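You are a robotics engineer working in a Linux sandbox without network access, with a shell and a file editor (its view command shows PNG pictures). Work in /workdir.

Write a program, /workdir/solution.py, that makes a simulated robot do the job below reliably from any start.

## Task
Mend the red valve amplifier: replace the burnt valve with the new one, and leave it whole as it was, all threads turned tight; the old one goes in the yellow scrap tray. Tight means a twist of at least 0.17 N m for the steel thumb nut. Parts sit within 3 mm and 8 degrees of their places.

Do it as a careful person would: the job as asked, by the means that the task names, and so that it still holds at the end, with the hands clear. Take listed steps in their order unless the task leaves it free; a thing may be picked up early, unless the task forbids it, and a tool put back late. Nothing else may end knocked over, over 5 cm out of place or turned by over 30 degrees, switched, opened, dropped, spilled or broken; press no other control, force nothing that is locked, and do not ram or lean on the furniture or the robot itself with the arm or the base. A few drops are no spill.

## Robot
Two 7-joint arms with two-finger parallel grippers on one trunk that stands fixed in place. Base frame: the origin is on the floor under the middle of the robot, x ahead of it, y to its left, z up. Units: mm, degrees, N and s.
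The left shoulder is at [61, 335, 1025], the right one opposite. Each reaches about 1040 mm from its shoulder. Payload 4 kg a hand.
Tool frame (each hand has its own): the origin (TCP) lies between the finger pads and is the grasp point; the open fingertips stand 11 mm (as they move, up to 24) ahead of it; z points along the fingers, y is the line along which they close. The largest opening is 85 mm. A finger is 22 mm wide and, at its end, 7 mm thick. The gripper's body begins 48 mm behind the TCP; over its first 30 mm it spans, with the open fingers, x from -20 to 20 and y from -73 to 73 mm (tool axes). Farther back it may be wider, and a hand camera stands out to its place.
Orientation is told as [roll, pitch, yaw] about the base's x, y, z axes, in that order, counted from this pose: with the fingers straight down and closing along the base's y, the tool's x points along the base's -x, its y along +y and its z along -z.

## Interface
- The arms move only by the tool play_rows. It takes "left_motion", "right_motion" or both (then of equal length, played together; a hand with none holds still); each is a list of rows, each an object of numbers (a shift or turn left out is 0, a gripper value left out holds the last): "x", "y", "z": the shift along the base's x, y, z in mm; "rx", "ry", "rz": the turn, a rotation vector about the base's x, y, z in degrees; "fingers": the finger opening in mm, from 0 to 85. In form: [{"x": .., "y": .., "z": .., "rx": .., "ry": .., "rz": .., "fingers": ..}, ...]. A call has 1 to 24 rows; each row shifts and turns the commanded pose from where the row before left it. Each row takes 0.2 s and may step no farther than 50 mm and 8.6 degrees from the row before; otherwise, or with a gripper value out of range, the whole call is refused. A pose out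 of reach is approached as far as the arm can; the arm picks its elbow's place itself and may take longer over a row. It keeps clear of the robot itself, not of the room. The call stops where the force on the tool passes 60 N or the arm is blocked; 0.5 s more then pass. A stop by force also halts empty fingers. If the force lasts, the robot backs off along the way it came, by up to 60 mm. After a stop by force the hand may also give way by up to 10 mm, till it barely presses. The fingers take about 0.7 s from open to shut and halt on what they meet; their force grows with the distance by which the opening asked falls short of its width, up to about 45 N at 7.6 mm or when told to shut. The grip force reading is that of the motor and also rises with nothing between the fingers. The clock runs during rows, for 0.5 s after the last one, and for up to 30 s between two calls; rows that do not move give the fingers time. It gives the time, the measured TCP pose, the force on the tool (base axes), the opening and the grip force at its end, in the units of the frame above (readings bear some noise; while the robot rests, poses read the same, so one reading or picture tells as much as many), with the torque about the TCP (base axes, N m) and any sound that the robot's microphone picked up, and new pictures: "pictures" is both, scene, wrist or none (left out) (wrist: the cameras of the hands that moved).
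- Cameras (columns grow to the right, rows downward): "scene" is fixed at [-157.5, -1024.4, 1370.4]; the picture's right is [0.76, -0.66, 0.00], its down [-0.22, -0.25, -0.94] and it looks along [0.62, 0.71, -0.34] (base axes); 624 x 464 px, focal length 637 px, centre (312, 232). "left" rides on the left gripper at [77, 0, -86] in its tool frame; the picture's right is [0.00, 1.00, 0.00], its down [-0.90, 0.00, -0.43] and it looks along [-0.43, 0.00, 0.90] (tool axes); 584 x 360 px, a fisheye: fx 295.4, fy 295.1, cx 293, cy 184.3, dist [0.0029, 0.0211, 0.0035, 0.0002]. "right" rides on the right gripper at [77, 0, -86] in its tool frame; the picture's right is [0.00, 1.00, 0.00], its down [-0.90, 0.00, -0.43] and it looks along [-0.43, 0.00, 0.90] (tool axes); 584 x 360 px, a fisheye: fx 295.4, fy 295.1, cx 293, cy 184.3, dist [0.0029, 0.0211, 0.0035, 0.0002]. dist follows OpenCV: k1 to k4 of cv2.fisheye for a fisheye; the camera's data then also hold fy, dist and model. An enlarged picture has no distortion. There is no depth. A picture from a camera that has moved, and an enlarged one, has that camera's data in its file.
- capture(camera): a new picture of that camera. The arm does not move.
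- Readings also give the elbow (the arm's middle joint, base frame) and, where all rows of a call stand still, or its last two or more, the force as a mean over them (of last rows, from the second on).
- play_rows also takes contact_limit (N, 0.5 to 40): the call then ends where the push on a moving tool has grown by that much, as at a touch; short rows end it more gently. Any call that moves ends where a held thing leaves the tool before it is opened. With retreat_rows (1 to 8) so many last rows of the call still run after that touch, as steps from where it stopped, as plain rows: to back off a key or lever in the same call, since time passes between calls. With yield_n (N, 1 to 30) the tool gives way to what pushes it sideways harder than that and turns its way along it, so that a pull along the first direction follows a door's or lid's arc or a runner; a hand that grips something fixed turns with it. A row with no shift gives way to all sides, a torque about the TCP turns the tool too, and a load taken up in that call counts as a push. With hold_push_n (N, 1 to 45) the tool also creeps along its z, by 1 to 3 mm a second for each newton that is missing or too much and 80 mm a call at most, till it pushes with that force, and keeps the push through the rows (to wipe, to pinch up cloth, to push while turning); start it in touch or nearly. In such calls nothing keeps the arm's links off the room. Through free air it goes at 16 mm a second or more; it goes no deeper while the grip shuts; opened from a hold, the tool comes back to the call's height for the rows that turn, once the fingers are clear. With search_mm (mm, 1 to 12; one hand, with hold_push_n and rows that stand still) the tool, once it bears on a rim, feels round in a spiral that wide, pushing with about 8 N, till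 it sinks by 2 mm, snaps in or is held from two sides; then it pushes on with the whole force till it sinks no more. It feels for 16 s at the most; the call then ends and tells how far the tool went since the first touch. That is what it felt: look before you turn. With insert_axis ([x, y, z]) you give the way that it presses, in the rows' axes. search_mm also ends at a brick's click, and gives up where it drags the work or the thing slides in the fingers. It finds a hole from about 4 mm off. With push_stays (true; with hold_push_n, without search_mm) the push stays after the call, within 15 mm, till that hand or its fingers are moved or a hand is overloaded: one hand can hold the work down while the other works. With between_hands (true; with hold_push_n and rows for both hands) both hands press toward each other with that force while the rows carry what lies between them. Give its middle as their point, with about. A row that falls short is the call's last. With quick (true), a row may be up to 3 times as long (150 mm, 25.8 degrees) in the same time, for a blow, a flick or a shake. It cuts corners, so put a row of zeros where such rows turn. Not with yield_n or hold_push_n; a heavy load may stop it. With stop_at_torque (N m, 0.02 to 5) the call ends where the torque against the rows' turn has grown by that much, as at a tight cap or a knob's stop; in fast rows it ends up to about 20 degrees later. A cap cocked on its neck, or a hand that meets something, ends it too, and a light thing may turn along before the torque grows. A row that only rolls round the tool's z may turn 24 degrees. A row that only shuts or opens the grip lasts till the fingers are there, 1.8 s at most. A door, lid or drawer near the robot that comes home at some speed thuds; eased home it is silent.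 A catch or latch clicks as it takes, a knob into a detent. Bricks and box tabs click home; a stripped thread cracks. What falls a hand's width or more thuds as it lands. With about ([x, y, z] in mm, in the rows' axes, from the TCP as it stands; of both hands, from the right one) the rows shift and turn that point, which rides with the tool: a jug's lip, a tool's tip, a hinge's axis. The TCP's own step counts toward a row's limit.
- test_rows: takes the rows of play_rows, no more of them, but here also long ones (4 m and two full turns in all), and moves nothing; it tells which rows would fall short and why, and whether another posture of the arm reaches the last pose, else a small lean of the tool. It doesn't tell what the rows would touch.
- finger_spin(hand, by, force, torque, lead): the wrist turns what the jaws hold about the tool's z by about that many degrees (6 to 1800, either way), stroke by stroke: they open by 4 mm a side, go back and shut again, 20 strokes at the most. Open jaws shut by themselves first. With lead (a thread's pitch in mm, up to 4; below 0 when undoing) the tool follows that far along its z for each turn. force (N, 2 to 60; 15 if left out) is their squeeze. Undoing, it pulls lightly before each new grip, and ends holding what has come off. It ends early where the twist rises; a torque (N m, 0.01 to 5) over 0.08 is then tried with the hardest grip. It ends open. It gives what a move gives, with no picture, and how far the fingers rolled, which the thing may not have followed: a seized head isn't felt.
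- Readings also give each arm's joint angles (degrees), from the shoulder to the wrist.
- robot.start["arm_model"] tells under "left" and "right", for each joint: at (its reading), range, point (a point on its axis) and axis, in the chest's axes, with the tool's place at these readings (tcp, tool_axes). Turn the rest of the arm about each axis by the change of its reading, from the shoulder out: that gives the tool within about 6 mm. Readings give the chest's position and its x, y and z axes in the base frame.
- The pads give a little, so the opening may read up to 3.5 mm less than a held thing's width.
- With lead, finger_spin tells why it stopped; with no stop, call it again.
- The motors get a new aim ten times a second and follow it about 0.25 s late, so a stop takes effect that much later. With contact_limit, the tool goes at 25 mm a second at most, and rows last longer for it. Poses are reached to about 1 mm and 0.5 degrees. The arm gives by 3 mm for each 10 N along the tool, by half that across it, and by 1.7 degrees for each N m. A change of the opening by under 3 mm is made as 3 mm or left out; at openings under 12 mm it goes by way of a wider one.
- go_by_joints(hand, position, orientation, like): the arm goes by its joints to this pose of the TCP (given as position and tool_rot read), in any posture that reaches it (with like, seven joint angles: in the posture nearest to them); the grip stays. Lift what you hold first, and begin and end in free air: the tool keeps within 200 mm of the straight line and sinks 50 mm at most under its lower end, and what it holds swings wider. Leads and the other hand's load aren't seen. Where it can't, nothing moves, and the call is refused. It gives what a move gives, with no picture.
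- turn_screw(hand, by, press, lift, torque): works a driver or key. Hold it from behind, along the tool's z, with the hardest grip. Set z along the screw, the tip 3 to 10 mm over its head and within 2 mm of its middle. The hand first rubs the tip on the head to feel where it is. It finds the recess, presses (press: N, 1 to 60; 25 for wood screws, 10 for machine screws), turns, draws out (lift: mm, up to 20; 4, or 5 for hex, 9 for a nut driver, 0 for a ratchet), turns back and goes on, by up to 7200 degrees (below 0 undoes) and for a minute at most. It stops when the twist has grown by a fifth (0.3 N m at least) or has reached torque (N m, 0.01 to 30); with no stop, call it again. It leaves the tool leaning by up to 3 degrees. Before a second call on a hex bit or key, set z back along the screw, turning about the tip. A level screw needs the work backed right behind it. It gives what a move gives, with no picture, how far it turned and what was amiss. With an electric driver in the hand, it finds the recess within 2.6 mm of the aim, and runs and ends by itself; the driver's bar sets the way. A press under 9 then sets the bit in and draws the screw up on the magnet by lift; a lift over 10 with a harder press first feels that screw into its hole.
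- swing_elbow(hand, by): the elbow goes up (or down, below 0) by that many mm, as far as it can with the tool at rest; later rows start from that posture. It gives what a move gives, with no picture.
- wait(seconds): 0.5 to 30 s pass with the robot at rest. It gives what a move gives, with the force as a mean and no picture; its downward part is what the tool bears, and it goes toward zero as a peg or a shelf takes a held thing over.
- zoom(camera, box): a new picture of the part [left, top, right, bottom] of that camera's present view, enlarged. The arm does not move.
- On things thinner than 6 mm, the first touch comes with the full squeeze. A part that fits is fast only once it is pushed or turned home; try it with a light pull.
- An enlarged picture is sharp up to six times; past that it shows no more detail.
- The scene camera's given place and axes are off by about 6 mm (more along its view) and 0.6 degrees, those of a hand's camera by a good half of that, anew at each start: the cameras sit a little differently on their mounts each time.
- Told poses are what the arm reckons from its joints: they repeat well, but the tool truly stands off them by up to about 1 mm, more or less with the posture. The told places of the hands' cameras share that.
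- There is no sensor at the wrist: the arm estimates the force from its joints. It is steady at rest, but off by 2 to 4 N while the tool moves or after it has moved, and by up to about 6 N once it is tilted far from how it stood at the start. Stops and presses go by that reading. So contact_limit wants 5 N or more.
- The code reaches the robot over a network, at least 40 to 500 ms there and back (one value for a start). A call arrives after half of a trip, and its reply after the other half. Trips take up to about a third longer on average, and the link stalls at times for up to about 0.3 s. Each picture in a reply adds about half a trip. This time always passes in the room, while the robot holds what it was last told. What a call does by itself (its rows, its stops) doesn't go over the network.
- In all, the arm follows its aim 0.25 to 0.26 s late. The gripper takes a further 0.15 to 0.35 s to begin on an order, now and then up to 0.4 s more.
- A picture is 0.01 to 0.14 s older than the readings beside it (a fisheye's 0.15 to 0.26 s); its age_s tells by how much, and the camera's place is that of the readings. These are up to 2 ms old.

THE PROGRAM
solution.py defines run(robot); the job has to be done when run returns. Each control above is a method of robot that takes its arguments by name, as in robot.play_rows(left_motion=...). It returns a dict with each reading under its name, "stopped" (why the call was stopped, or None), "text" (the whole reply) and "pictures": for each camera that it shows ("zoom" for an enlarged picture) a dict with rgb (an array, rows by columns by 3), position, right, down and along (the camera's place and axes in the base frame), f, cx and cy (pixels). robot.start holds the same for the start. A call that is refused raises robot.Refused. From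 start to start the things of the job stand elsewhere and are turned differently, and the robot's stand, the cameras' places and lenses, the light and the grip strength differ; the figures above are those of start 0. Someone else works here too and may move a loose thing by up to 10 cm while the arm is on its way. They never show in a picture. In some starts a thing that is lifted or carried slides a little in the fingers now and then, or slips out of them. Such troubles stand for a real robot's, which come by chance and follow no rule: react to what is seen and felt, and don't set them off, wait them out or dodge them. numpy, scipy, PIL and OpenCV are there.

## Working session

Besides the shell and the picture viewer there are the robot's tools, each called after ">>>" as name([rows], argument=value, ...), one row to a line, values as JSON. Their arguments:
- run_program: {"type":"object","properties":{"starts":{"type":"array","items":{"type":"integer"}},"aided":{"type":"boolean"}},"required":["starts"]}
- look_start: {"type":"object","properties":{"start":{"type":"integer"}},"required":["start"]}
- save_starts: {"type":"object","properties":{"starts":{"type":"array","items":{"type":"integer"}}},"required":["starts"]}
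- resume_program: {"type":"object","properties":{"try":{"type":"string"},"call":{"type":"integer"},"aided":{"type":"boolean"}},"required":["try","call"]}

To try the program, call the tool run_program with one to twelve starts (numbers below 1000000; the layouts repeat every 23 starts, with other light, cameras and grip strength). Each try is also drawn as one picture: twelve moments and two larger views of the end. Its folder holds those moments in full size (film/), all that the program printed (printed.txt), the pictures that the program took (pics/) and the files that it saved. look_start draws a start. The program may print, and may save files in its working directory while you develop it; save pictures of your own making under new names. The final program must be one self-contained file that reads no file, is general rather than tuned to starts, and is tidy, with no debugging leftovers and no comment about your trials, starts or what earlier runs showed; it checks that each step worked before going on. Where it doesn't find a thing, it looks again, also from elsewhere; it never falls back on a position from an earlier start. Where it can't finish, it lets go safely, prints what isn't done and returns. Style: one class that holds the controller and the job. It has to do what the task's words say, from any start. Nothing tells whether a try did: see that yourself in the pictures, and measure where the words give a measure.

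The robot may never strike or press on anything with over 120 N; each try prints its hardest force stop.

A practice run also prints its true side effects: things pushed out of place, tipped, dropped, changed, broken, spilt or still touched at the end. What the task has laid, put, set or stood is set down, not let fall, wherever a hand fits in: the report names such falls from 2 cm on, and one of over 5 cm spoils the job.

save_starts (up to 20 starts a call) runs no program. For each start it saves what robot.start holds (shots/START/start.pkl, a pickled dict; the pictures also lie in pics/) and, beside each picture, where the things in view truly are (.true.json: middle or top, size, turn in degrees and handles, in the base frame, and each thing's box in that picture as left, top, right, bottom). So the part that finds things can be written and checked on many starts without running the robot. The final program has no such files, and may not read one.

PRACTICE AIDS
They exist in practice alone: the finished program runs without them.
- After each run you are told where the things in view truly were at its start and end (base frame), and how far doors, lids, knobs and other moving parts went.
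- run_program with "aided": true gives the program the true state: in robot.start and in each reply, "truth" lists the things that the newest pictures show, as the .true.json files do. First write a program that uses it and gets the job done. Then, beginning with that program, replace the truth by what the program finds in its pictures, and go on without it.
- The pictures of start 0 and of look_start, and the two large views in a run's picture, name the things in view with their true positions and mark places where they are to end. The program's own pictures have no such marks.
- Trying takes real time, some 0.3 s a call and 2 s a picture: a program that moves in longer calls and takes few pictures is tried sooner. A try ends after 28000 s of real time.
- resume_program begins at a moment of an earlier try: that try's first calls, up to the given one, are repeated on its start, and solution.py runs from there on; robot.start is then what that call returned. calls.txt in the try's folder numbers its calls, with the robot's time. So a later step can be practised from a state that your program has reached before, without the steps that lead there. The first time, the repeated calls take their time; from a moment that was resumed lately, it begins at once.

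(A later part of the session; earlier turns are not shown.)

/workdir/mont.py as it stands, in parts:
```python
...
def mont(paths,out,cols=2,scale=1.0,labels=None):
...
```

>>> run_program(starts=[23,1], aided=true)

```text
start 23: the program ran to its end; ended at 75 s after 58 calls; force stops 0; side effects: none; picture: runs/015_start23/film.png
truly, at the start (base frame, mm): red valve amplifier middle [650.0, -24.0, 799.0], turned -92.0 degrees; black valve guard middle [620.0, -23.0, 840.0], turned -92.0 degrees; small valve middle [622.0, 37.0, 828.0], turned -92.0 degrees; small valve middle [621.0, -3.0, 828.0], turned -92.0 degrees; new valve middle [769.0, -408.0, 766.0], turned -32.0 degrees; steel thumb nut middle [625.0, 103.0, 807.0], turned -92.0 degrees; steel thumb nut middle [616.0, -149.0, 807.0], turned -92.0 degrees; burnt valve middle [619.0, -69.0, 837.0], turned -92.0 degrees; yellow scrap tray top [930.0, 194.0, 754.0], turned -111.0 degrees
truly, at the end (base frame, mm): red valve amplifier middle [650.0, -24.0, 799.0], turned -92.0 degrees; black valve guard middle [620.0, -23.0, 840.0], turned -92.0 degrees; small valve middle [621.0, -3.0, 828.0], turned -92.0 degrees; new valve middle [769.0, -408.0, 766.0], turned -32.0 degrees; steel thumb nut middle [625.0, 103.0, 807.0], turned -92.0 degrees; steel thumb nut middle [616.0, -149.0, 807.0], turned -92.0 degrees; burnt valve middle [619.0, -69.0, 837.0], turned -92.0 degrees; yellow scrap tray top [930.0, 194.0, 754.0], turned -111.0 degrees; blue cloth middle [718.0, 260.0, 771.0], its own corners [[605.0, 240.0, 751.0], [709.0, 260.0, 751.0], [843.0, 333.0, 752.0], [680.0, 218.0, 754.0]], 18% lying open; yellow scrap tray middle [930.0, 194.0, 765.0], turned -111.0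 degrees
jump None [-60.  16. -93.  91.  16.  89. 147.] [-51.3, 17.7, -85.6, 88.9, 18.0, 89.9, 145.9]
left 12.2 swivel 0.0 [ -8  -2  -4 103   0  80  94] [ -89   19 -110  103   18   84   67] [ 0.4 -0.5  0.5  0.  -0.1  0. ]
right 17.6 swivel 14.0 [ -1  19 -34  95  18  45 -15] [-22  26 -67  97  39  52 -33] [ 0.9 -0.2 -0.8 -0.  -0.   0.1]
right 21.2 swivel 27.0 [-17  29 -52  98  36  47  60] [-23  30 -60 100  40  49  55] [ 0.9  0.4 -0.8 -0.2  0.   0.1]
right 24.8 swivel 14.0 [ -3  23 -29  98  19  43 -16] [-23  30 -60 100  40  50 -34] [ 1.1  0.2 -1.1  0.  -0.1 -0. ]
right 28.7 swivel 5.0 [ 12  21  -8  99   5  41 -94] [ -23   30  -60  100   40   50 -124] [ 0.7  0.7 -1.2  0.  -0.1 -0. ]
right 34.3 swivel 35.0 [ -2  49 -44  65  32  77  50] [ -1  47 -40  68  29  75  51] [ 1.5  0.9  0.2 -0.1  0.1 -0.2]
right 38.1 swivel 6.0 [-26   7 -29 110   7  38  -7] [-68  22 -88 112  40  48 -38] [ 0.8  1.4 -1.1 -0.1  0.1  0.2]
right 40.0 swivel 7.0 [-39  10 -22 106   7  39  -7] [-79  23 -80 108  40  49 -36] [ 1.   1.3 -0.2 -0.1 -0.1 -0.1]
right 42.4 swivel 10.0 [-16  34 -15  95  23  23 -20] [-36  40 -47  97  60  35 -48] [ 1.1  1.2 -0.5  0.1 -0.2  0.2]
right 46.1 swivel 37.0 [-21  56 -41  52  37  72  72] [-21  54 -36  54  32  70  74] [ 1.1  1.4 -0.1  0.1  0.2 -0.1]
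right 52.8 swivel 2.0 [-28  -1 -14 102   0  80 -76] [ -99   19 -107  102   19   84 -102] [ 1.4  1.7  1.   0.1 -0.2  0.2]
left 58.2 swivel -2.0 [ 26  23   6  95  -4  42 -86] [ -13   32  -55   95   40   51 -123] [ 1.2 -0.8  1.3 -0.2 -0.  -0.1]
left 62.1 swivel 8.0 [ 10  24 -16  94  11  43  -8] [-13  32 -56  95  40  51 -32] [ 0.8 -1.   0.8 -0.1  0.   0.3]
left 65.7 swivel 21.0 [ -5  29 -40  94  28  46  68] [-13  32 -56  95  39  51  58] [ 1.2 -0.9  0.9 -0.  -0.1  0.3]
left 67.8 swivel 26.0 [  9  50 -31  58  24  78  57] [  7  50 -38  59  29  79  53] [ 1.4 -1.1  0.5 -0.  -0.1  0.3]
left 71.5 swivel 3.0 [ -9   9 -15 107   4  39  -2] [-54  23 -80 108  40  49 -37] [ 1.  -1.3  0.1  0.1 -0.1  0.1]
left 74.3 swivel 8.0 [ 4 45 -9 72 12 29 -8] [-10  49 -39  72  51  37 -33] [ 0.8 -0.6  0.3 -0.1  0.1  0.1]

start 1: the program ran to its end; ended at 67 s after 59 calls; force stops 0; side effects: none; picture: runs/015_start1/film.png
truly, at the start (base frame, mm): red valve amplifier middle [690.0, 45.0, 799.0], turned -89.0 degrees; black valve guard middle [661.0, 44.0, 840.0], turned -89.0 degrees; small valve middle [660.0, 104.0, 828.0], turned -89.0 degrees; small valve middle [661.0, 64.0, 828.0], turned -89.0 degrees; new valve middle [675.0, -198.0, 766.0], turned -11.0 degrees; steel thumb nut middle [659.0, 170.0, 807.0], turned -89.0 degrees; steel thumb nut middle [663.0, -82.0, 807.0], turned -89.0 degrees; burnt valve middle [662.0, -2.0, 837.0], turned -89.0 degrees; yellow scrap tray top [940.0, 254.0, 754.0], turned -100.0 degrees; wooden valve holder middle [653.0, -244.0, 762.0], turned -109.0 degrees; blue cloth middle [718.0, 360.0, 771.0], its own corners [[605.0, 340.0, 751.0], [709.0, 360.0, 751.0], [843.0, 433.0, 752.0], [680.0, 318.0, 754.0]], 18%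 lying open
truly, at the end (base frame, mm): red valve amplifier middle [690.0, 45.0, 799.0], turned -89.0 degrees; black valve guard middle [661.0, 44.0, 840.0], turned -89.0 degrees; small valve middle [660.0, 104.0, 828.0], turned -89.0 degrees; small valve middle [661.0, 64.0, 828.0], turned -89.0 degrees; new valve middle [675.0, -198.0, 766.0], turned -11.0 degrees; steel thumb nut middle [663.0, -82.0, 807.0], turned -89.0 degrees; burnt valve middle [662.0, -2.0, 837.0], turned -89.0 degrees; yellow scrap tray top [940.0, 254.0, 754.0], turned -100.0 degrees; blue cloth middle [718.0, 360.0, 771.0], its own corners [[605.0, 340.0, 751.0], [709.0, 360.0, 751.0], [843.0, 433.0, 752.0], [680.0, 318.0, 754.0]], 18% lying open; yellow scrap tray middle [940.0, 254.0, 765.0], turned -100.0 degrees
left 3.7 swivel -3.0 [-50  -2 -44 102  -2  80  97] [ -88   19 -109  103   18   84   66] [-0.3  1.4  0.1 -0.   0.3 -0.1]
right 8.9 swivel 8.0 [ 18  25 -14  83   9  48  -6] [ -3  33 -53  82  37  55 -27] [-0.1  0.9 -1.   0.  -0.1  0.1]
right 12.5 swivel 20.0 [  1  33 -34  85  25  49  72] [ -7  36 -50  85  38  53  62] [ 0.2  1.5 -1.1 -0.3 -0.   0. ]
right 16.2 swivel 7.0 [ 15  29 -11  85   8  46  -5] [ -6  36 -49  85  38  54 -28] [ 0.1  1.2 -1.5  0.   0.1 -0.1]
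right 19.9 swivel -6.0 [ 30  28  12  86  -9  46 -82] [  -7   36  -49   85   38   54 -118] [-0.   1.1 -1.3 -0.2  0.   0. ]
right 25.7 swivel 22.0 [ 15  56 -24  43  19  84  60] [ 12  57 -35  43  28  86  56] [ 1.3  1.8 -0.6 -0.1 -0.   0.2]
right 29.3 swivel 3.0 [  0  13  -8 101   3  40  -2] [-42  26 -70 101  40  50 -35] [ 0.9  1.7 -1.   0.1  0.1  0. ]
right 31.5 swivel 1.0 [-12  15   0  99  -1  41   1] [-58  26 -67  99  40  50 -34] [ 0.7  1.8 -0.7 -0.2  0.   0.3]
right 34.1 swivel 3.0 [  8  24  -4 112   5  14  -4] [-26  34 -55 112  69  32 -62] [ 1.1  0.9 -1.  -0.2  0.2  0.2]
right 37.8 swivel 25.0 [  1  53 -28  52  22  79  79] [ -1  54 -36  52  29  81  75] [ 0.3  1.4 -0.9 -0.3 -0.1  0.2]
  test 0 right hand would fall short: row 11, 12 (row 11: joint 6, 7 at its end (1 is at the shoulder); short by 33.0 mm and 13.0 degrees; another posture of the arm reaches the last pose)
right 44.9 swivel 0.0 [ -8  -2   6 102   0  80 -76] [ -96   19 -107  102   19   84 -103] [ 1.1  2.  -0.3 -0.   0.2  0. ]
left 51.1 swivel 10.0 [   2   26  -19   91   13   44 -100] [ -18   34  -53   91   39   52 -121] [-0.8  1.4  0.2 -0.  -0.1 -0.1]
left 54.8 swivel 23.0 [-11  31 -41  91  30  48 -23] [-18  34 -53  91  39  52 -31] [-1.   0.9  0.6 -0.1  0.  -0.1]
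left 58.5 swivel 39.0 [-22  39 -62  91  48  56  53] [-18  34 -53  91  39  52  59] [-1.   1.   0.4  0.2 -0.1 -0. ]
left 60.5 swivel 45.0 [ -3  57 -52  53  41  85  53] [  2  53 -37  53  29  82  59] [-0.6  1.7  0.2  0.  -0.2  0.1]
left 64.4 swivel 15.0 [-37  17 -45 103  21  42 -18] [-53  25 -73 103  40  49 -36] [-0.5  1.7 -0.1  0.1  0.1 -0.1]
left 67.1 swivel 24.0 [-10  49 -30  70  40  34 -26] [-13  50 -39  70  50  38 -32] [-0.7  1.7  0.2  0.   0.1 -0. ]
```

```bash
cd /workdir; ls runs; cut -c1-260 runs/014*/printed.txt
```

```text
003_start0
004_start23
005_start0
006_start0
007_start0
008_start0
009_start0
010_start0
011_start0
012_start0
013_start0
015_start1
015_start23cut: 'runs/014*/printed.txt': No such file or directory
```

```bash
cd /workdir && ls -la . src dev runs | head -120
```

```text
.:
total 60
drwxr-xr-x  8 agent agent 4096 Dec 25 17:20 .
drwxr-xr-x 22 root  root  4096 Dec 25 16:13 ..
drwxr-xr-x  2 agent agent 4096 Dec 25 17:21 dev
-rw-r--r--  1 agent agent  762 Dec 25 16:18 mont.py
drwxr-xr-x  2 agent agent 4096 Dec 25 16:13 pics
drwxr-xr-x 15 agent agent 4096 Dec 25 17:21 runs
drwxr-xr-x 45 agent agent 4096 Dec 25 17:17 shots
-rw-r--r--  1 agent agent 9911 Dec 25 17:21 solution.py
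drwxr-xr-x  2 agent agent 4096 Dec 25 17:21 src
drwxr-xr-x  3 agent agent 4096 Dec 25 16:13 start0
-rw-r--r--  1 agent agent  571 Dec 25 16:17 tools_layout.py
-rw-r--r--  1 agent agent  375 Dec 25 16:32 v.py

dev:
total 68
drwxr-xr-x 2 agent agent 4096 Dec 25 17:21 .
drwxr-xr-x 8 agent agent 4096 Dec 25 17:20 ..
-rw-r--r-- 1 agent agent 5022 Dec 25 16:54 base.py
-rw-r--r-- 1 agent agent 5038 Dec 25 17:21 collect.py
-rw-r--r-- 1 agent agent 1012 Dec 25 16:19 e1.py
-rw-r--r-- 1 agent agent  934 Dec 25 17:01 e10.py
-rw-r--r-- 1 agent agent  503 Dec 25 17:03 e11.py
-rw-r--r-- 1 agent agent  577 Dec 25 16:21 e2.py
-rw-r--r-- 1 agent agent  494 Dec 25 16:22 e3.py
-rw-r--r-- 1 agent agent  791 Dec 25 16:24 e4.py
-rw-r--r-- 1 agent agent 1063 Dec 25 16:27 e5.py
-rw-r--r-- 1 agent agent  747 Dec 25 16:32 e6.py
-rw-r--r-- 1 agent agent 2538 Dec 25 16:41 e7.py
-rw-r--r-- 1 agent agent  529 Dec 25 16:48 e8.py
-rw-r--r-- 1 agent agent  575 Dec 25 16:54 e9.py

runs:
total 60
drwxr-xr-x 15 agent agent 4096 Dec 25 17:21 .
drwxr-xr-x  8 agent agent 4096 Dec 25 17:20 ..
drwxr-xr-x  4 agent agent 4096 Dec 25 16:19 003_start0
drwxr-xr-x  4 agent agent 4096 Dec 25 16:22 004_start23
drwxr-xr-x  4 agent agent 4096 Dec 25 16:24 005_start0
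drwxr-xr-x  4 agent agent 4096 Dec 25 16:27 006_start0
drwxr-xr-x  4 agent agent 4096 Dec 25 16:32 007_start0
drwxr-xr-x  4 agent agent 4096 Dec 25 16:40 008_start0
drwxr-xr-x  4 agent agent 4096 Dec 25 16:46 009_start0
drwxr-xr-x  4 agent agent 4096 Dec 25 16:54 010_start0
drwxr-xr-x  4 agent agent 4096 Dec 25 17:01 011_start0
drwxr-xr-x  4 agent agent 4096 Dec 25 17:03 012_start0
drwxr-xr-x  4 agent agent 4096 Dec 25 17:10 013_start0
drwxr-xr-x  4 agent agent 4096 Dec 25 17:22 015_start1
drwxr-xr-x  4 agent agent 4096 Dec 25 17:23 015_start23

src:
total 20
drwxr-xr-x 2 agent agent 4096 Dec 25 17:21 .
drwxr-xr-x 8 agent agent 4096 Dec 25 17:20 ..
-rw-r--r-- 1 agent agent  413 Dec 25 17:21 p0_head.py
-rw-r--r-- 1 agent agent 4460 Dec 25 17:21 p1_geometry.py
```

```bash
cd /workdir && cat src/p0_head.py src/p1_geometry.py dev/collect.py mont.py
```

```text
import cv2
import numpy as np
from numpy.linalg import inv, norm
from scipy import ndimage
from scipy.spatial.transform import Rotation

# The robot (mm and degrees).
HANDS = ('right', 'left')
DOWN = np.diag([-1., 1., -1.])
ROW_KEYS = ('x', 'y', 'z', 'rx', 'ry', 'rz')
ROW_TURN = 7.5
UPPER_ARM, FOREARM, WRIST = 421, 314.5, 309.5
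JOINT_SIGNS = {'left': (-1, 1, 1, 1, 1, 1, 1), 'right': (1, 1, -1, 1, -1, 1, -1)}

# ---------------------------------------------------------------- geometry
# A pose is a 4 x 4 matrix; the helpers also take stacks of poses.

def frame(rotation=np.eye(3), position=(0, 0, 0)):
    rotation, position = np.asarray(rotation, float), np.asarray(position, float)
    pose = np.zeros(np.broadcast_shapes(rotation.shape[:-2], position.shape[:-1]) + (4, 4))
    pose[..., :3, :3], pose[..., :3, 3], pose[..., 3, 3] = rotation, position, 1
    return pose


def shift(x=0, y=0, z=0):
    return frame(position=np.stack(np.broadcast_arrays(x, y, z), -1))


def turn(axis, degrees):
    """A turn about 'x', 'y' or 'z'."""
    angle = np.radians(degrees)
    pose = frame(position=np.zeros(np.shape(angle) + (3,)))
    i, j = {'x': (1, 2), 'y': (2, 0), 'z': (0, 1)}[axis]
    pose[..., i, i] = pose[..., j, j] = np.cos(angle)
    pose[..., j, i], pose[..., i, j] = np.sin(angle), -np.sin(angle)
    return pose


def nudge(six):
    """A small motion: three shifts in mm and a rotation vector in degrees."""
    return frame(Rotation.from_rotvec(six[3:], degrees=True).as_matrix(), six[:3])


def place(pose, points):
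    return np.asarray(points, float) @ np.swapaxes(pose[..., :3, :3], -1, -2) + (
        pose[..., :3, 3] if pose.ndim == 2 else pose[..., None, :3, 3])


def where(pose):
    return pose[..., :3, 3]


def between(a, b):
    """The shift and the rotation vector, in base axes, that lead from a to b."""
    rotation = Rotation.from_matrix(b[:3, :3] @ a[:3, :3].T)
    return np.r_[where(b) - where(a), rotation.as_rotvec(degrees=True)]


def heading(vector):
    return np.degrees(np.arctan2(vector[..., 1], vector[..., 0]))


def tilt(pose):
    """How far the z axis of a pose is from upright."""
    return np.degrees(np.arccos(np.clip(pose[..., 2, 2], -1, 1)))


def wrapped(degrees):
    return (degrees + 180) % 360 - 180


def pointing(azimuth, lean, roll):
    """The tool leaning out of straight down toward an azimuth; roll 180 has the camera on top."""
    return turn('z', azimuth) @ turn('y', -np.asarray(lean)) @ frame(DOWN) @ turn('z', roll)


def combinations(*ranges):
    return [values.ravel() for values in np.meshgrid(*ranges, indexing='ij')]


def sweep(a, b, step, extra_roll=0):
    """Poses from a to b: the tool's z swings the shortest way while the tool rolls about it."""
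    swing = Rotation.align_vectors([b[:3, 2]], [a[:3, 2]])[0]
    rest = (swing.as_matrix() @ a[:3, :3]).T @ b[:3, :3]
    roll = heading(rest[:, 0])
    roll -= 360 * extra_roll * (1 if roll > 0 else -1)
    angle = np.hypot(np.degrees(swing.magnitude()), roll)
    count = int(np.ceil(max(norm(where(b) - where(a)) / step, angle / ROW_TURN, 1)))
    part = np.arange(1, count + 1) / count
    rotation = Rotation.from_rotvec(np.outer(part, swing.as_rotvec())).as_matrix() @ a[:3, :3]
    return frame(rotation, where(a) + np.outer(part, where(b) - where(a))) @ turn('z', part * roll)


def as_rows(start, poses):
    steps = [between(a, b) for a, b in zip([start, *poses[:-1]], poses)]
    return [dict(zip(ROW_KEYS, map(float, step))) for step in steps]


def posture(hand, shoulder, poses, swivel):
    """Joint angles for tool poses, with the elbow swung outward from the top by swivel degrees.

    Also gives the distance from the shoulder to the wrist, and the elbow's place."""
    side = 1 if hand == 'left' else -1
    span = where(poses) - WRIST * poses[..., :3, 2] - shoulder
    stretch = norm(span, axis=-1, keepdims=True)
    along = span / stretch
    outward = np.cross([0, 0, 1], along)
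    outward /= norm(outward, axis=-1, keepdims=True)
    upward = np.cross(along, outward)
    ahead = np.clip((UPPER_ARM ** 2 - FOREARM ** 2 + stretch ** 2) / (2 * stretch), -UPPER_ARM, UPPER_ARM - 1)
    swivel = np.radians(swivel)
    upper = ahead * along + np.sqrt(UPPER_ARM ** 2 - ahead ** 2) * (
        np.cos(swivel) * upward + side * np.sin(swivel) * outward)
    link, angles = frame(), []
    for direction in upper, span - upper, poses[..., :3, 2]:
        local = np.einsum('...ji,...j->...i', link[..., :3, :3], direction)
        bend = np.degrees(np.arctan2(norm(local[..., :2], axis=-1), local[..., 2]))
        link = link @ turn('z', heading(local)) @ turn('y', bend)
        angles += [heading(local), bend]
    angles.append(heading(np.einsum('...ji,...j->...i', link[..., :3, :3], poses[..., :3, 0])) + 180)
    return wrapped(np.stack(angles, -1) * JOINT_SIGNS[hand]), stretch[..., 0], shoulder + upper
import pickle
class Job:
    def __init__(s,robot):
        s.robot=robot; s.state=dict(robot.start)
        s.shoulder={h:np.add(s.state['arm_model'][h]['point'][1],s.state['chest position']) for h in HANDS}
        s.aim={h:s.pose(h) for h in HANDS}
        s.lens={}
        for h in HANDS:
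            p=robot.start['pictures'][h]
            s.lens[h]=dict(p,mount=inv(s.pose(h))@frame(np.c_[p['right'],p['down'],p['along']],p['position']))
        s.views=[]
    def call(s,name,**a):
        r=getattr(s.robot,name)(**a); s.state.update(r); return r
    def pose(s,h):
        return frame(Rotation.from_euler('xyz',s.state[h+'_tool_rot'],degrees=True).as_matrix()@DOWN,s.state[h+'_position'])
    def ease(s,h,poses):
        m=[]
        for w in (15,45):
            q,d,e=posture(h,s.shoulder[h],poses,w)
            m+=[728-d,d-330,(165-abs(q[...,6])),(112-q[...,5])*3,(q[...,5]-18)*3,(135-abs(q[...,4]))]
        return np.min(m,0)
    def pull(s,h,poses):
        span=where(poses)-WRIST*poses[...,:3,2]-s.shoulder[h]
        flat=norm(span[...,:2],axis=-1)
        over=np.maximum(0,flat-np.sqrt(np.maximum(726**2-span[...,2]**2,1)))
        return frame(position=-span*[1,1,0]*(over/flat)[...,None])@poses
    def follow(s,h,poses):
        rows=as_rows(s.aim[h],poses)+[{}]*2
        for k in range(0,len(rows),24):
            r=s.call('play_rows',**{h+'_motion':rows[k:k+24]})
            if r['stopped']: print('STOP',r['stopped'])
        s.aim[h]=poses[-1]
        e=between(s.pose(h),s.aim[h])
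        if norm(e[:3])>3: print('ERR',e); s.aim[h]=s.pose(h)
    def travel(s,h,goal):
        for extra in (0,1):
            poses=s.pull(h,sweep(s.aim[h],goal,40,extra))
            r=s.robot.test_rows(**{h+'_motion':as_rows(s.aim[h],poses[::-2][::-1])})
            if 'short' not in r['text']: s.follow(h,poses); break
            print('  test',extra,r['text'][:200])
        else:
            s.jump(h,s.pull(h,shift(z=max(0,1010-goal[2,3]))@goal)); s.follow(h,s.pull(h,sweep(s.aim[h],goal,40)))
        T=s.pose(h)
        w=min(np.arange(-90,120,1.),key=lambda w:norm(posture(h,s.shoulder[h],T,w)[2]-s.state[h+'_elbow']))
        print(h,s.state['time_s'],'swivel',w,np.round(s.state[h+'_joint angles']).astype(int),np.round(posture(h,s.shoulder[h],T,30)[0]).astype(int),np.round(between(T,goal),1))
    def jump(s,h,goal):
        q=posture(h,s.shoulder[h],goal,25)[0]
        r=s.call('go_by_joints',hand=h,position=where(goal).tolist(),orientation=Rotation.from_matrix(goal[:3,:3]@DOWN).as_euler('xyz',degrees=True).tolist(),like=q.tolist())
        print('jump',r['stopped'],np.round(q),r[h+'_joint angles']); s.aim[h]=goal
    def look(s,h,tag,target,back,leans,roll,zoom=None,base=True,az=0):
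        target=np.array(target,float)
        for lean in leans:
            T=shift(*target)@pointing(heading(target-s.shoulder[h])+az,lean,roll)@shift(z=-back)
            if s.ease(h,T)>0: break
        else: print('no look',tag); return
        s.go(h,tag,T,target,zoom,base)
    def go(s,h,tag,T,target,zoom,base):
        s.travel(h,T)
        if base: s.keep(h,tag,s.call('capture',camera=h)['pictures'][h])
        if zoom:
            L=s.lens[h]; x,y,z=place(inv(s.pose(h)@L['mount']),target); r=np.hypot(x,y); th=np.arctan2(r,z)
            u,v=L['cx']+L['f']*th*x/r,L['cy']+L['f']*th*y/r; hf=L['f']*zoom/np.hypot(r,z)
            try: s.keep(h,tag+'z',s.call('zoom',camera=h,box=[float(a) for a in(u-hf,v-hf,u+hf,v+hf)])['pictures']['zoom'])
            except s.robot.Refused as e: print('refused',e)
    def keep(s,h,tag,p): s.views.append(dict(hand=h,tag=tag,pic=p,tool=s.pose(h),width=s.state[h+'_width'],truth=s.state['truth']))
def run(robot):
    j=Job(robot)
    T={}
    def upd():
        for t in j.state['truth']: T[t['name']]=t
    upd()
    for h in HANDS:
        if j.state[h+'_joint angles'][1]<0: j.jump(h,j.pose(h))
    g=T['black valve guard']; A=shift(*g['centre'][:2],796)@turn('z',g['yaw'])
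    j.travel('left',shift(350,350,1080)@pointing(0,0,180+90))
    h='right'
    j.look(h,'amp',place(A,[40,30,0]),260,(25,35,45),180)
    for h,x in (('right',126),('left',-126)):
        nut=place(A,[x,0,19])
        for roll in (90,180,270): j.look(h,f'cal{roll}',nut,170,(20,30,40),roll,110)
        H=A@shift(x,0,19+110)@pointing(0 if x>0 else 180,0,0)
        if j.ease(h,H)>0: j.go(h,'hover',H,nut,45,False)
        else: print('no hover',j.ease(h,H))
        j.look(h,'side',place(A,[x*2.4,30,-46]),300,(25,35,45),180)
        upd()
        if h=='right':
            j.look(h,'far',place(A,[x*4,30,-46]),300,(25,35,45),180); upd()
            v=T['new valve']['centre']
            j.look(h,'valve1',v,170,(30,40),180,90,False)
            j.look(h,'valve2',v,150,(0,10,20),90,90,False)
            j.travel(h,shift(350,-400,1080)@pointing(0,0,270))
    t=T['yellow scrap tray']['top']
    h=min(HANDS,key=lambda h:norm(t-j.shoulder[h]))
    j.look(h,'tray',t,220,(35,45,55),180,130)
    upd()
    pickle.dump(dict(views=j.views,truth=T,start=robot.start),open('data.pkl','wb'))
import sys
from PIL import Image, ImageDraw
def mont(paths,out,cols=2,scale=1.0,labels=None):
    ims=[Image.open(p).convert('RGB') if isinstance(p,str) else Image.fromarray(p) for p in paths]
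    w=int(max(i.width for i in ims)*scale);h=int(max(i.height for i in ims)*scale)
    rows=(len(ims)+cols-1)//cols
    M=Image.new('RGB',(w*cols,h*rows))
    for k,i in enumerate(ims):
        i=i.resize((int(i.width*scale),int(i.height*scale)),Image.LANCZOS)
        l=labels[k] if labels else (paths[k][-34:] if isinstance(paths[k],str) else str(k))
        ImageDraw.Draw(i).text((2,2),str(l),fill=(0,255,0))
        M.paste(i,((k%cols)*w,(k//cols)*h))
    M.save(out)
if __name__=='__main__':
    mont(sys.argv[4:],sys.argv[1],int(sys.argv[2]),float(sys.argv[3]))
```

```bash
cd /workdir && cat > dv.py <<'E'
import sys,pickle,numpy as np
from mont import mont
d=pickle.load(open(f'runs/{sys.argv[1]}/data.pkl','rb'))
cols=int(sys.argv[2]);sc=float(sys.argv[3])
V=d['views']
if len(sys.argv)>4: V=[V[int(i)] for i in sys.argv[4:]]
mont([v['pic']['rgb'] for v in V],'/tmp/m.png',cols,sc,[f"{d['views'].index(v) if False else i} {v['hand']} {v['tag']}" for i,v in enumerate(V)])
for i,v in enumerate(d['views']): print(i,v['hand'],v['tag'],end='; ')
E
python dv.py 015_start1 5 0.62; cat runs/015_start1/printed.txt | tail -40
```

```text
0 right amp; 1 right cal90; 2 right cal90z; 3 right cal180; 4 right cal180z; 5 right cal270; 6 right cal270z; 7 right hoverz; 8 right side; 9 right far; 10 right valve1z; 11 right valve2z; 12 left cal90; 13 left cal90z; 14 left cal180; 15 left cal180z; 16 left cal270; 17 left cal270z; 18 left hoverz; 19 left side; 20 left tray; 21 left trayz; left 3.7 swivel -3.0 [-50  -2 -44 102  -2  80  97] [ -88   19 -109  103   18   84   66] [-0.3  1.4  0.1 -0.   0.3 -0.1]
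right 8.9 swivel 8.0 [ 18  25 -14  83   9  48  -6] [ -3  33 -53  82  37  55 -27] [-0.1  0.9 -1.   0.  -0.1  0.1]
right 12.5 swivel 20.0 [  1  33 -34  85  25  49  72] [ -7  36 -50  85  38  53  62] [ 0.2  1.5 -1.1 -0.3 -0.   0. ]
right 16.2 swivel 7.0 [ 15  29 -11  85   8  46  -5] [ -6  36 -49  85  38  54 -28] [ 0.1  1.2 -1.5  0.   0.1 -0.1]
right 19.9 swivel -6.0 [ 30  28  12  86  -9  46 -82] [  -7   36  -49   85   38   54 -118] [-0.   1.1 -1.3 -0.2  0.   0. ]
right 25.7 swivel 22.0 [ 15  56 -24  43  19  84  60] [ 12  57 -35  43  28  86  56] [ 1.3  1.8 -0.6 -0.1 -0.   0.2]
right 29.3 swivel 3.0 [  0  13  -8 101   3  40  -2] [-42  26 -70 101  40  50 -35] [ 0.9  1.7 -1.   0.1  0.1  0. ]
right 31.5 swivel 1.0 [-12  15   0  99  -1  41   1] [-58  26 -67  99  40  50 -34] [ 0.7  1.8 -0.7 -0.2  0.   0.3]
right 34.1 swivel 3.0 [  8  24  -4 112   5  14  -4] [-26  34 -55 112  69  32 -62] [ 1.1  0.9 -1.  -0.2  0.2  0.2]
right 37.8 swivel 25.0 [  1  53 -28  52  22  79  79] [ -1  54 -36  52  29  81  75] [ 0.3  1.4 -0.9 -0.3 -0.1  0.2]
  test 0 right hand would fall short: row 11, 12 (row 11: joint 6, 7 at its end (1 is at the shoulder); short by 33.0 mm and 13.0 degrees; another posture of the arm reaches the last pose)
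right 44.9 swivel 0.0 [ -8  -2   6 102   0  80 -76] [ -96   19 -107  102   19   84 -103] [ 1.1  2.  -0.3 -0.   0.2  0. ]
left 51.1 swivel 10.0 [   2   26  -19   91   13   44 -100] [ -18   34  -53   91   39   52 -121] [-0.8  1.4  0.2 -0.  -0.1 -0.1]
left 54.8 swivel 23.0 [-11  31 -41  91  30  48 -23] [-18  34 -53  91  39  52 -31] [-1.   0.9  0.6 -0.1  0.  -0.1]
left 58.5 swivel 39.0 [-22  39 -62  91  48  56  53] [-18  34 -53  91  39  52  59] [-1.   1.   0.4  0.2 -0.1 -0. ]
left 60.5 swivel 45.0 [ -3  57 -52  53  41  85  53] [  2  53 -37  53  29  82  59] [-0.6  1.7  0.2  0.  -0.2  0.1]
left 64.4 swivel 15.0 [-37  17 -45 103  21  42 -18] [-53  25 -73 103  40  49 -36] [-0.5  1.7 -0.1  0.1  0.1 -0.1]
left 67.1 swivel 24.0 [-10  49 -30  70  40  34 -26] [-13  50 -39  70  50  38 -32] [-0.7  1.7  0.2  0.   0.1 -0. ]
```

View /tmp/m.png

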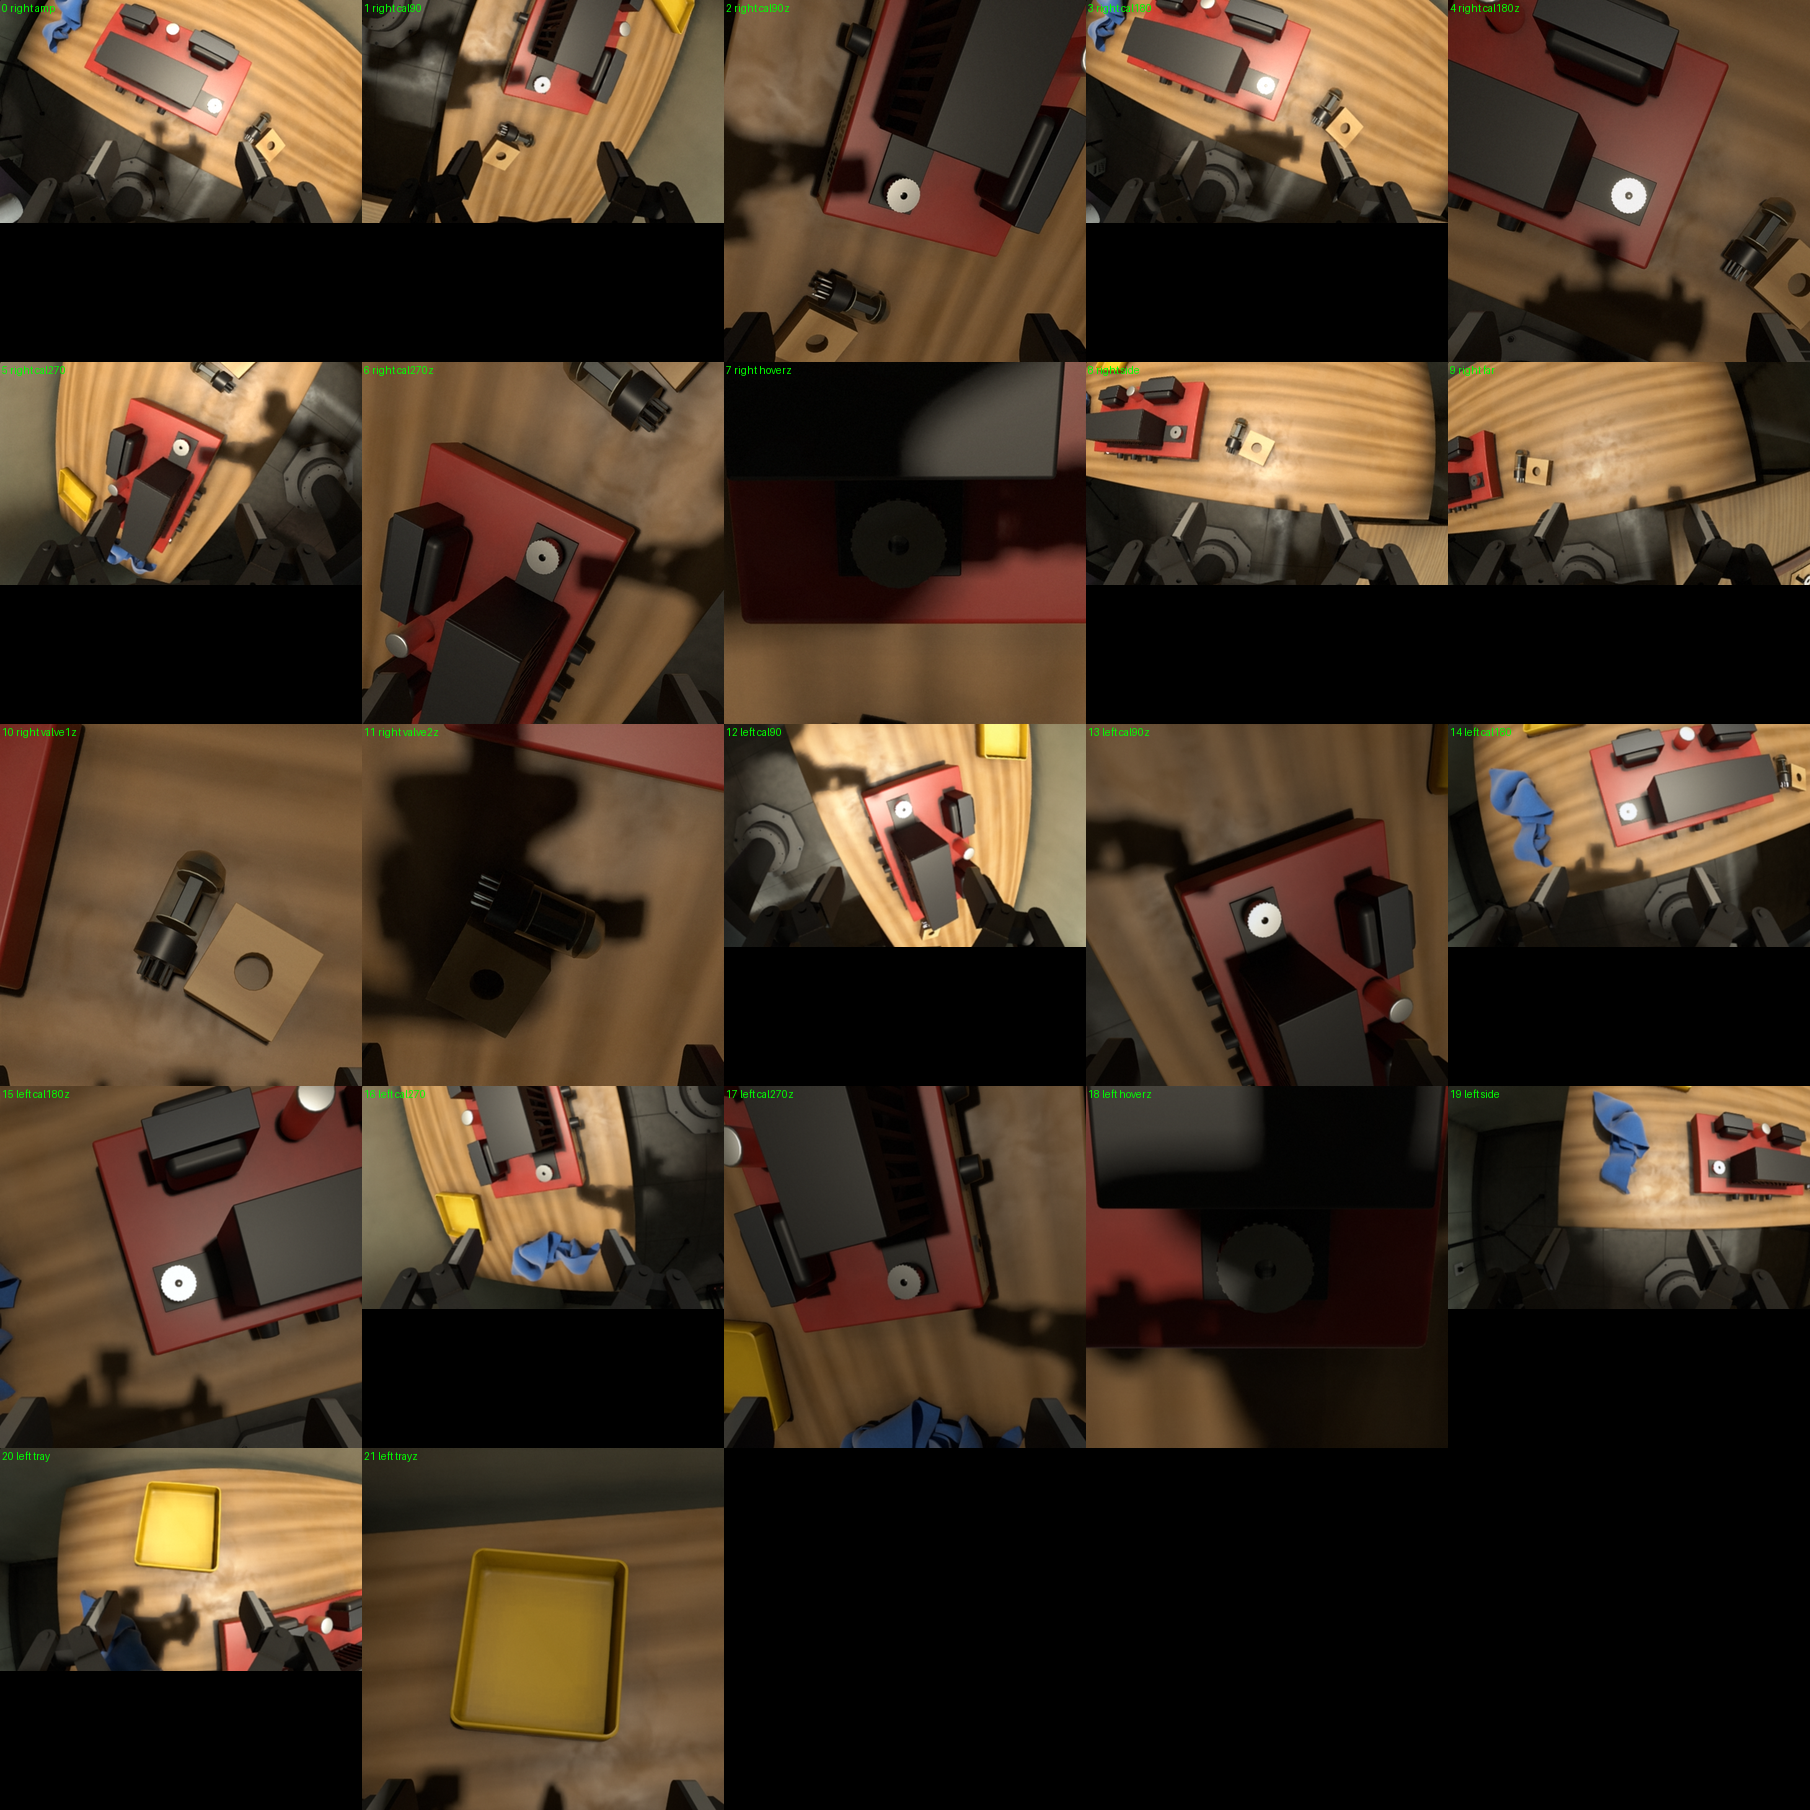

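```bash
cd /workdir && sed -i "s/^import pickle$/import pickle\ndef print(*a): open('log.txt','a').write(' '.join(map(str,a))+'\\\\n')/" dev/collect.py && head -4 dev/collect.py && cat src/p0_head.py src/p1_geometry.py dev/collect.py > solution.py && python -c "import solution"
```

```text
import pickle
def print(*a): open('log.txt','a').write(' '.join(map(str,a))+'\n')
class Job:
    def __init__(s,robot):
```

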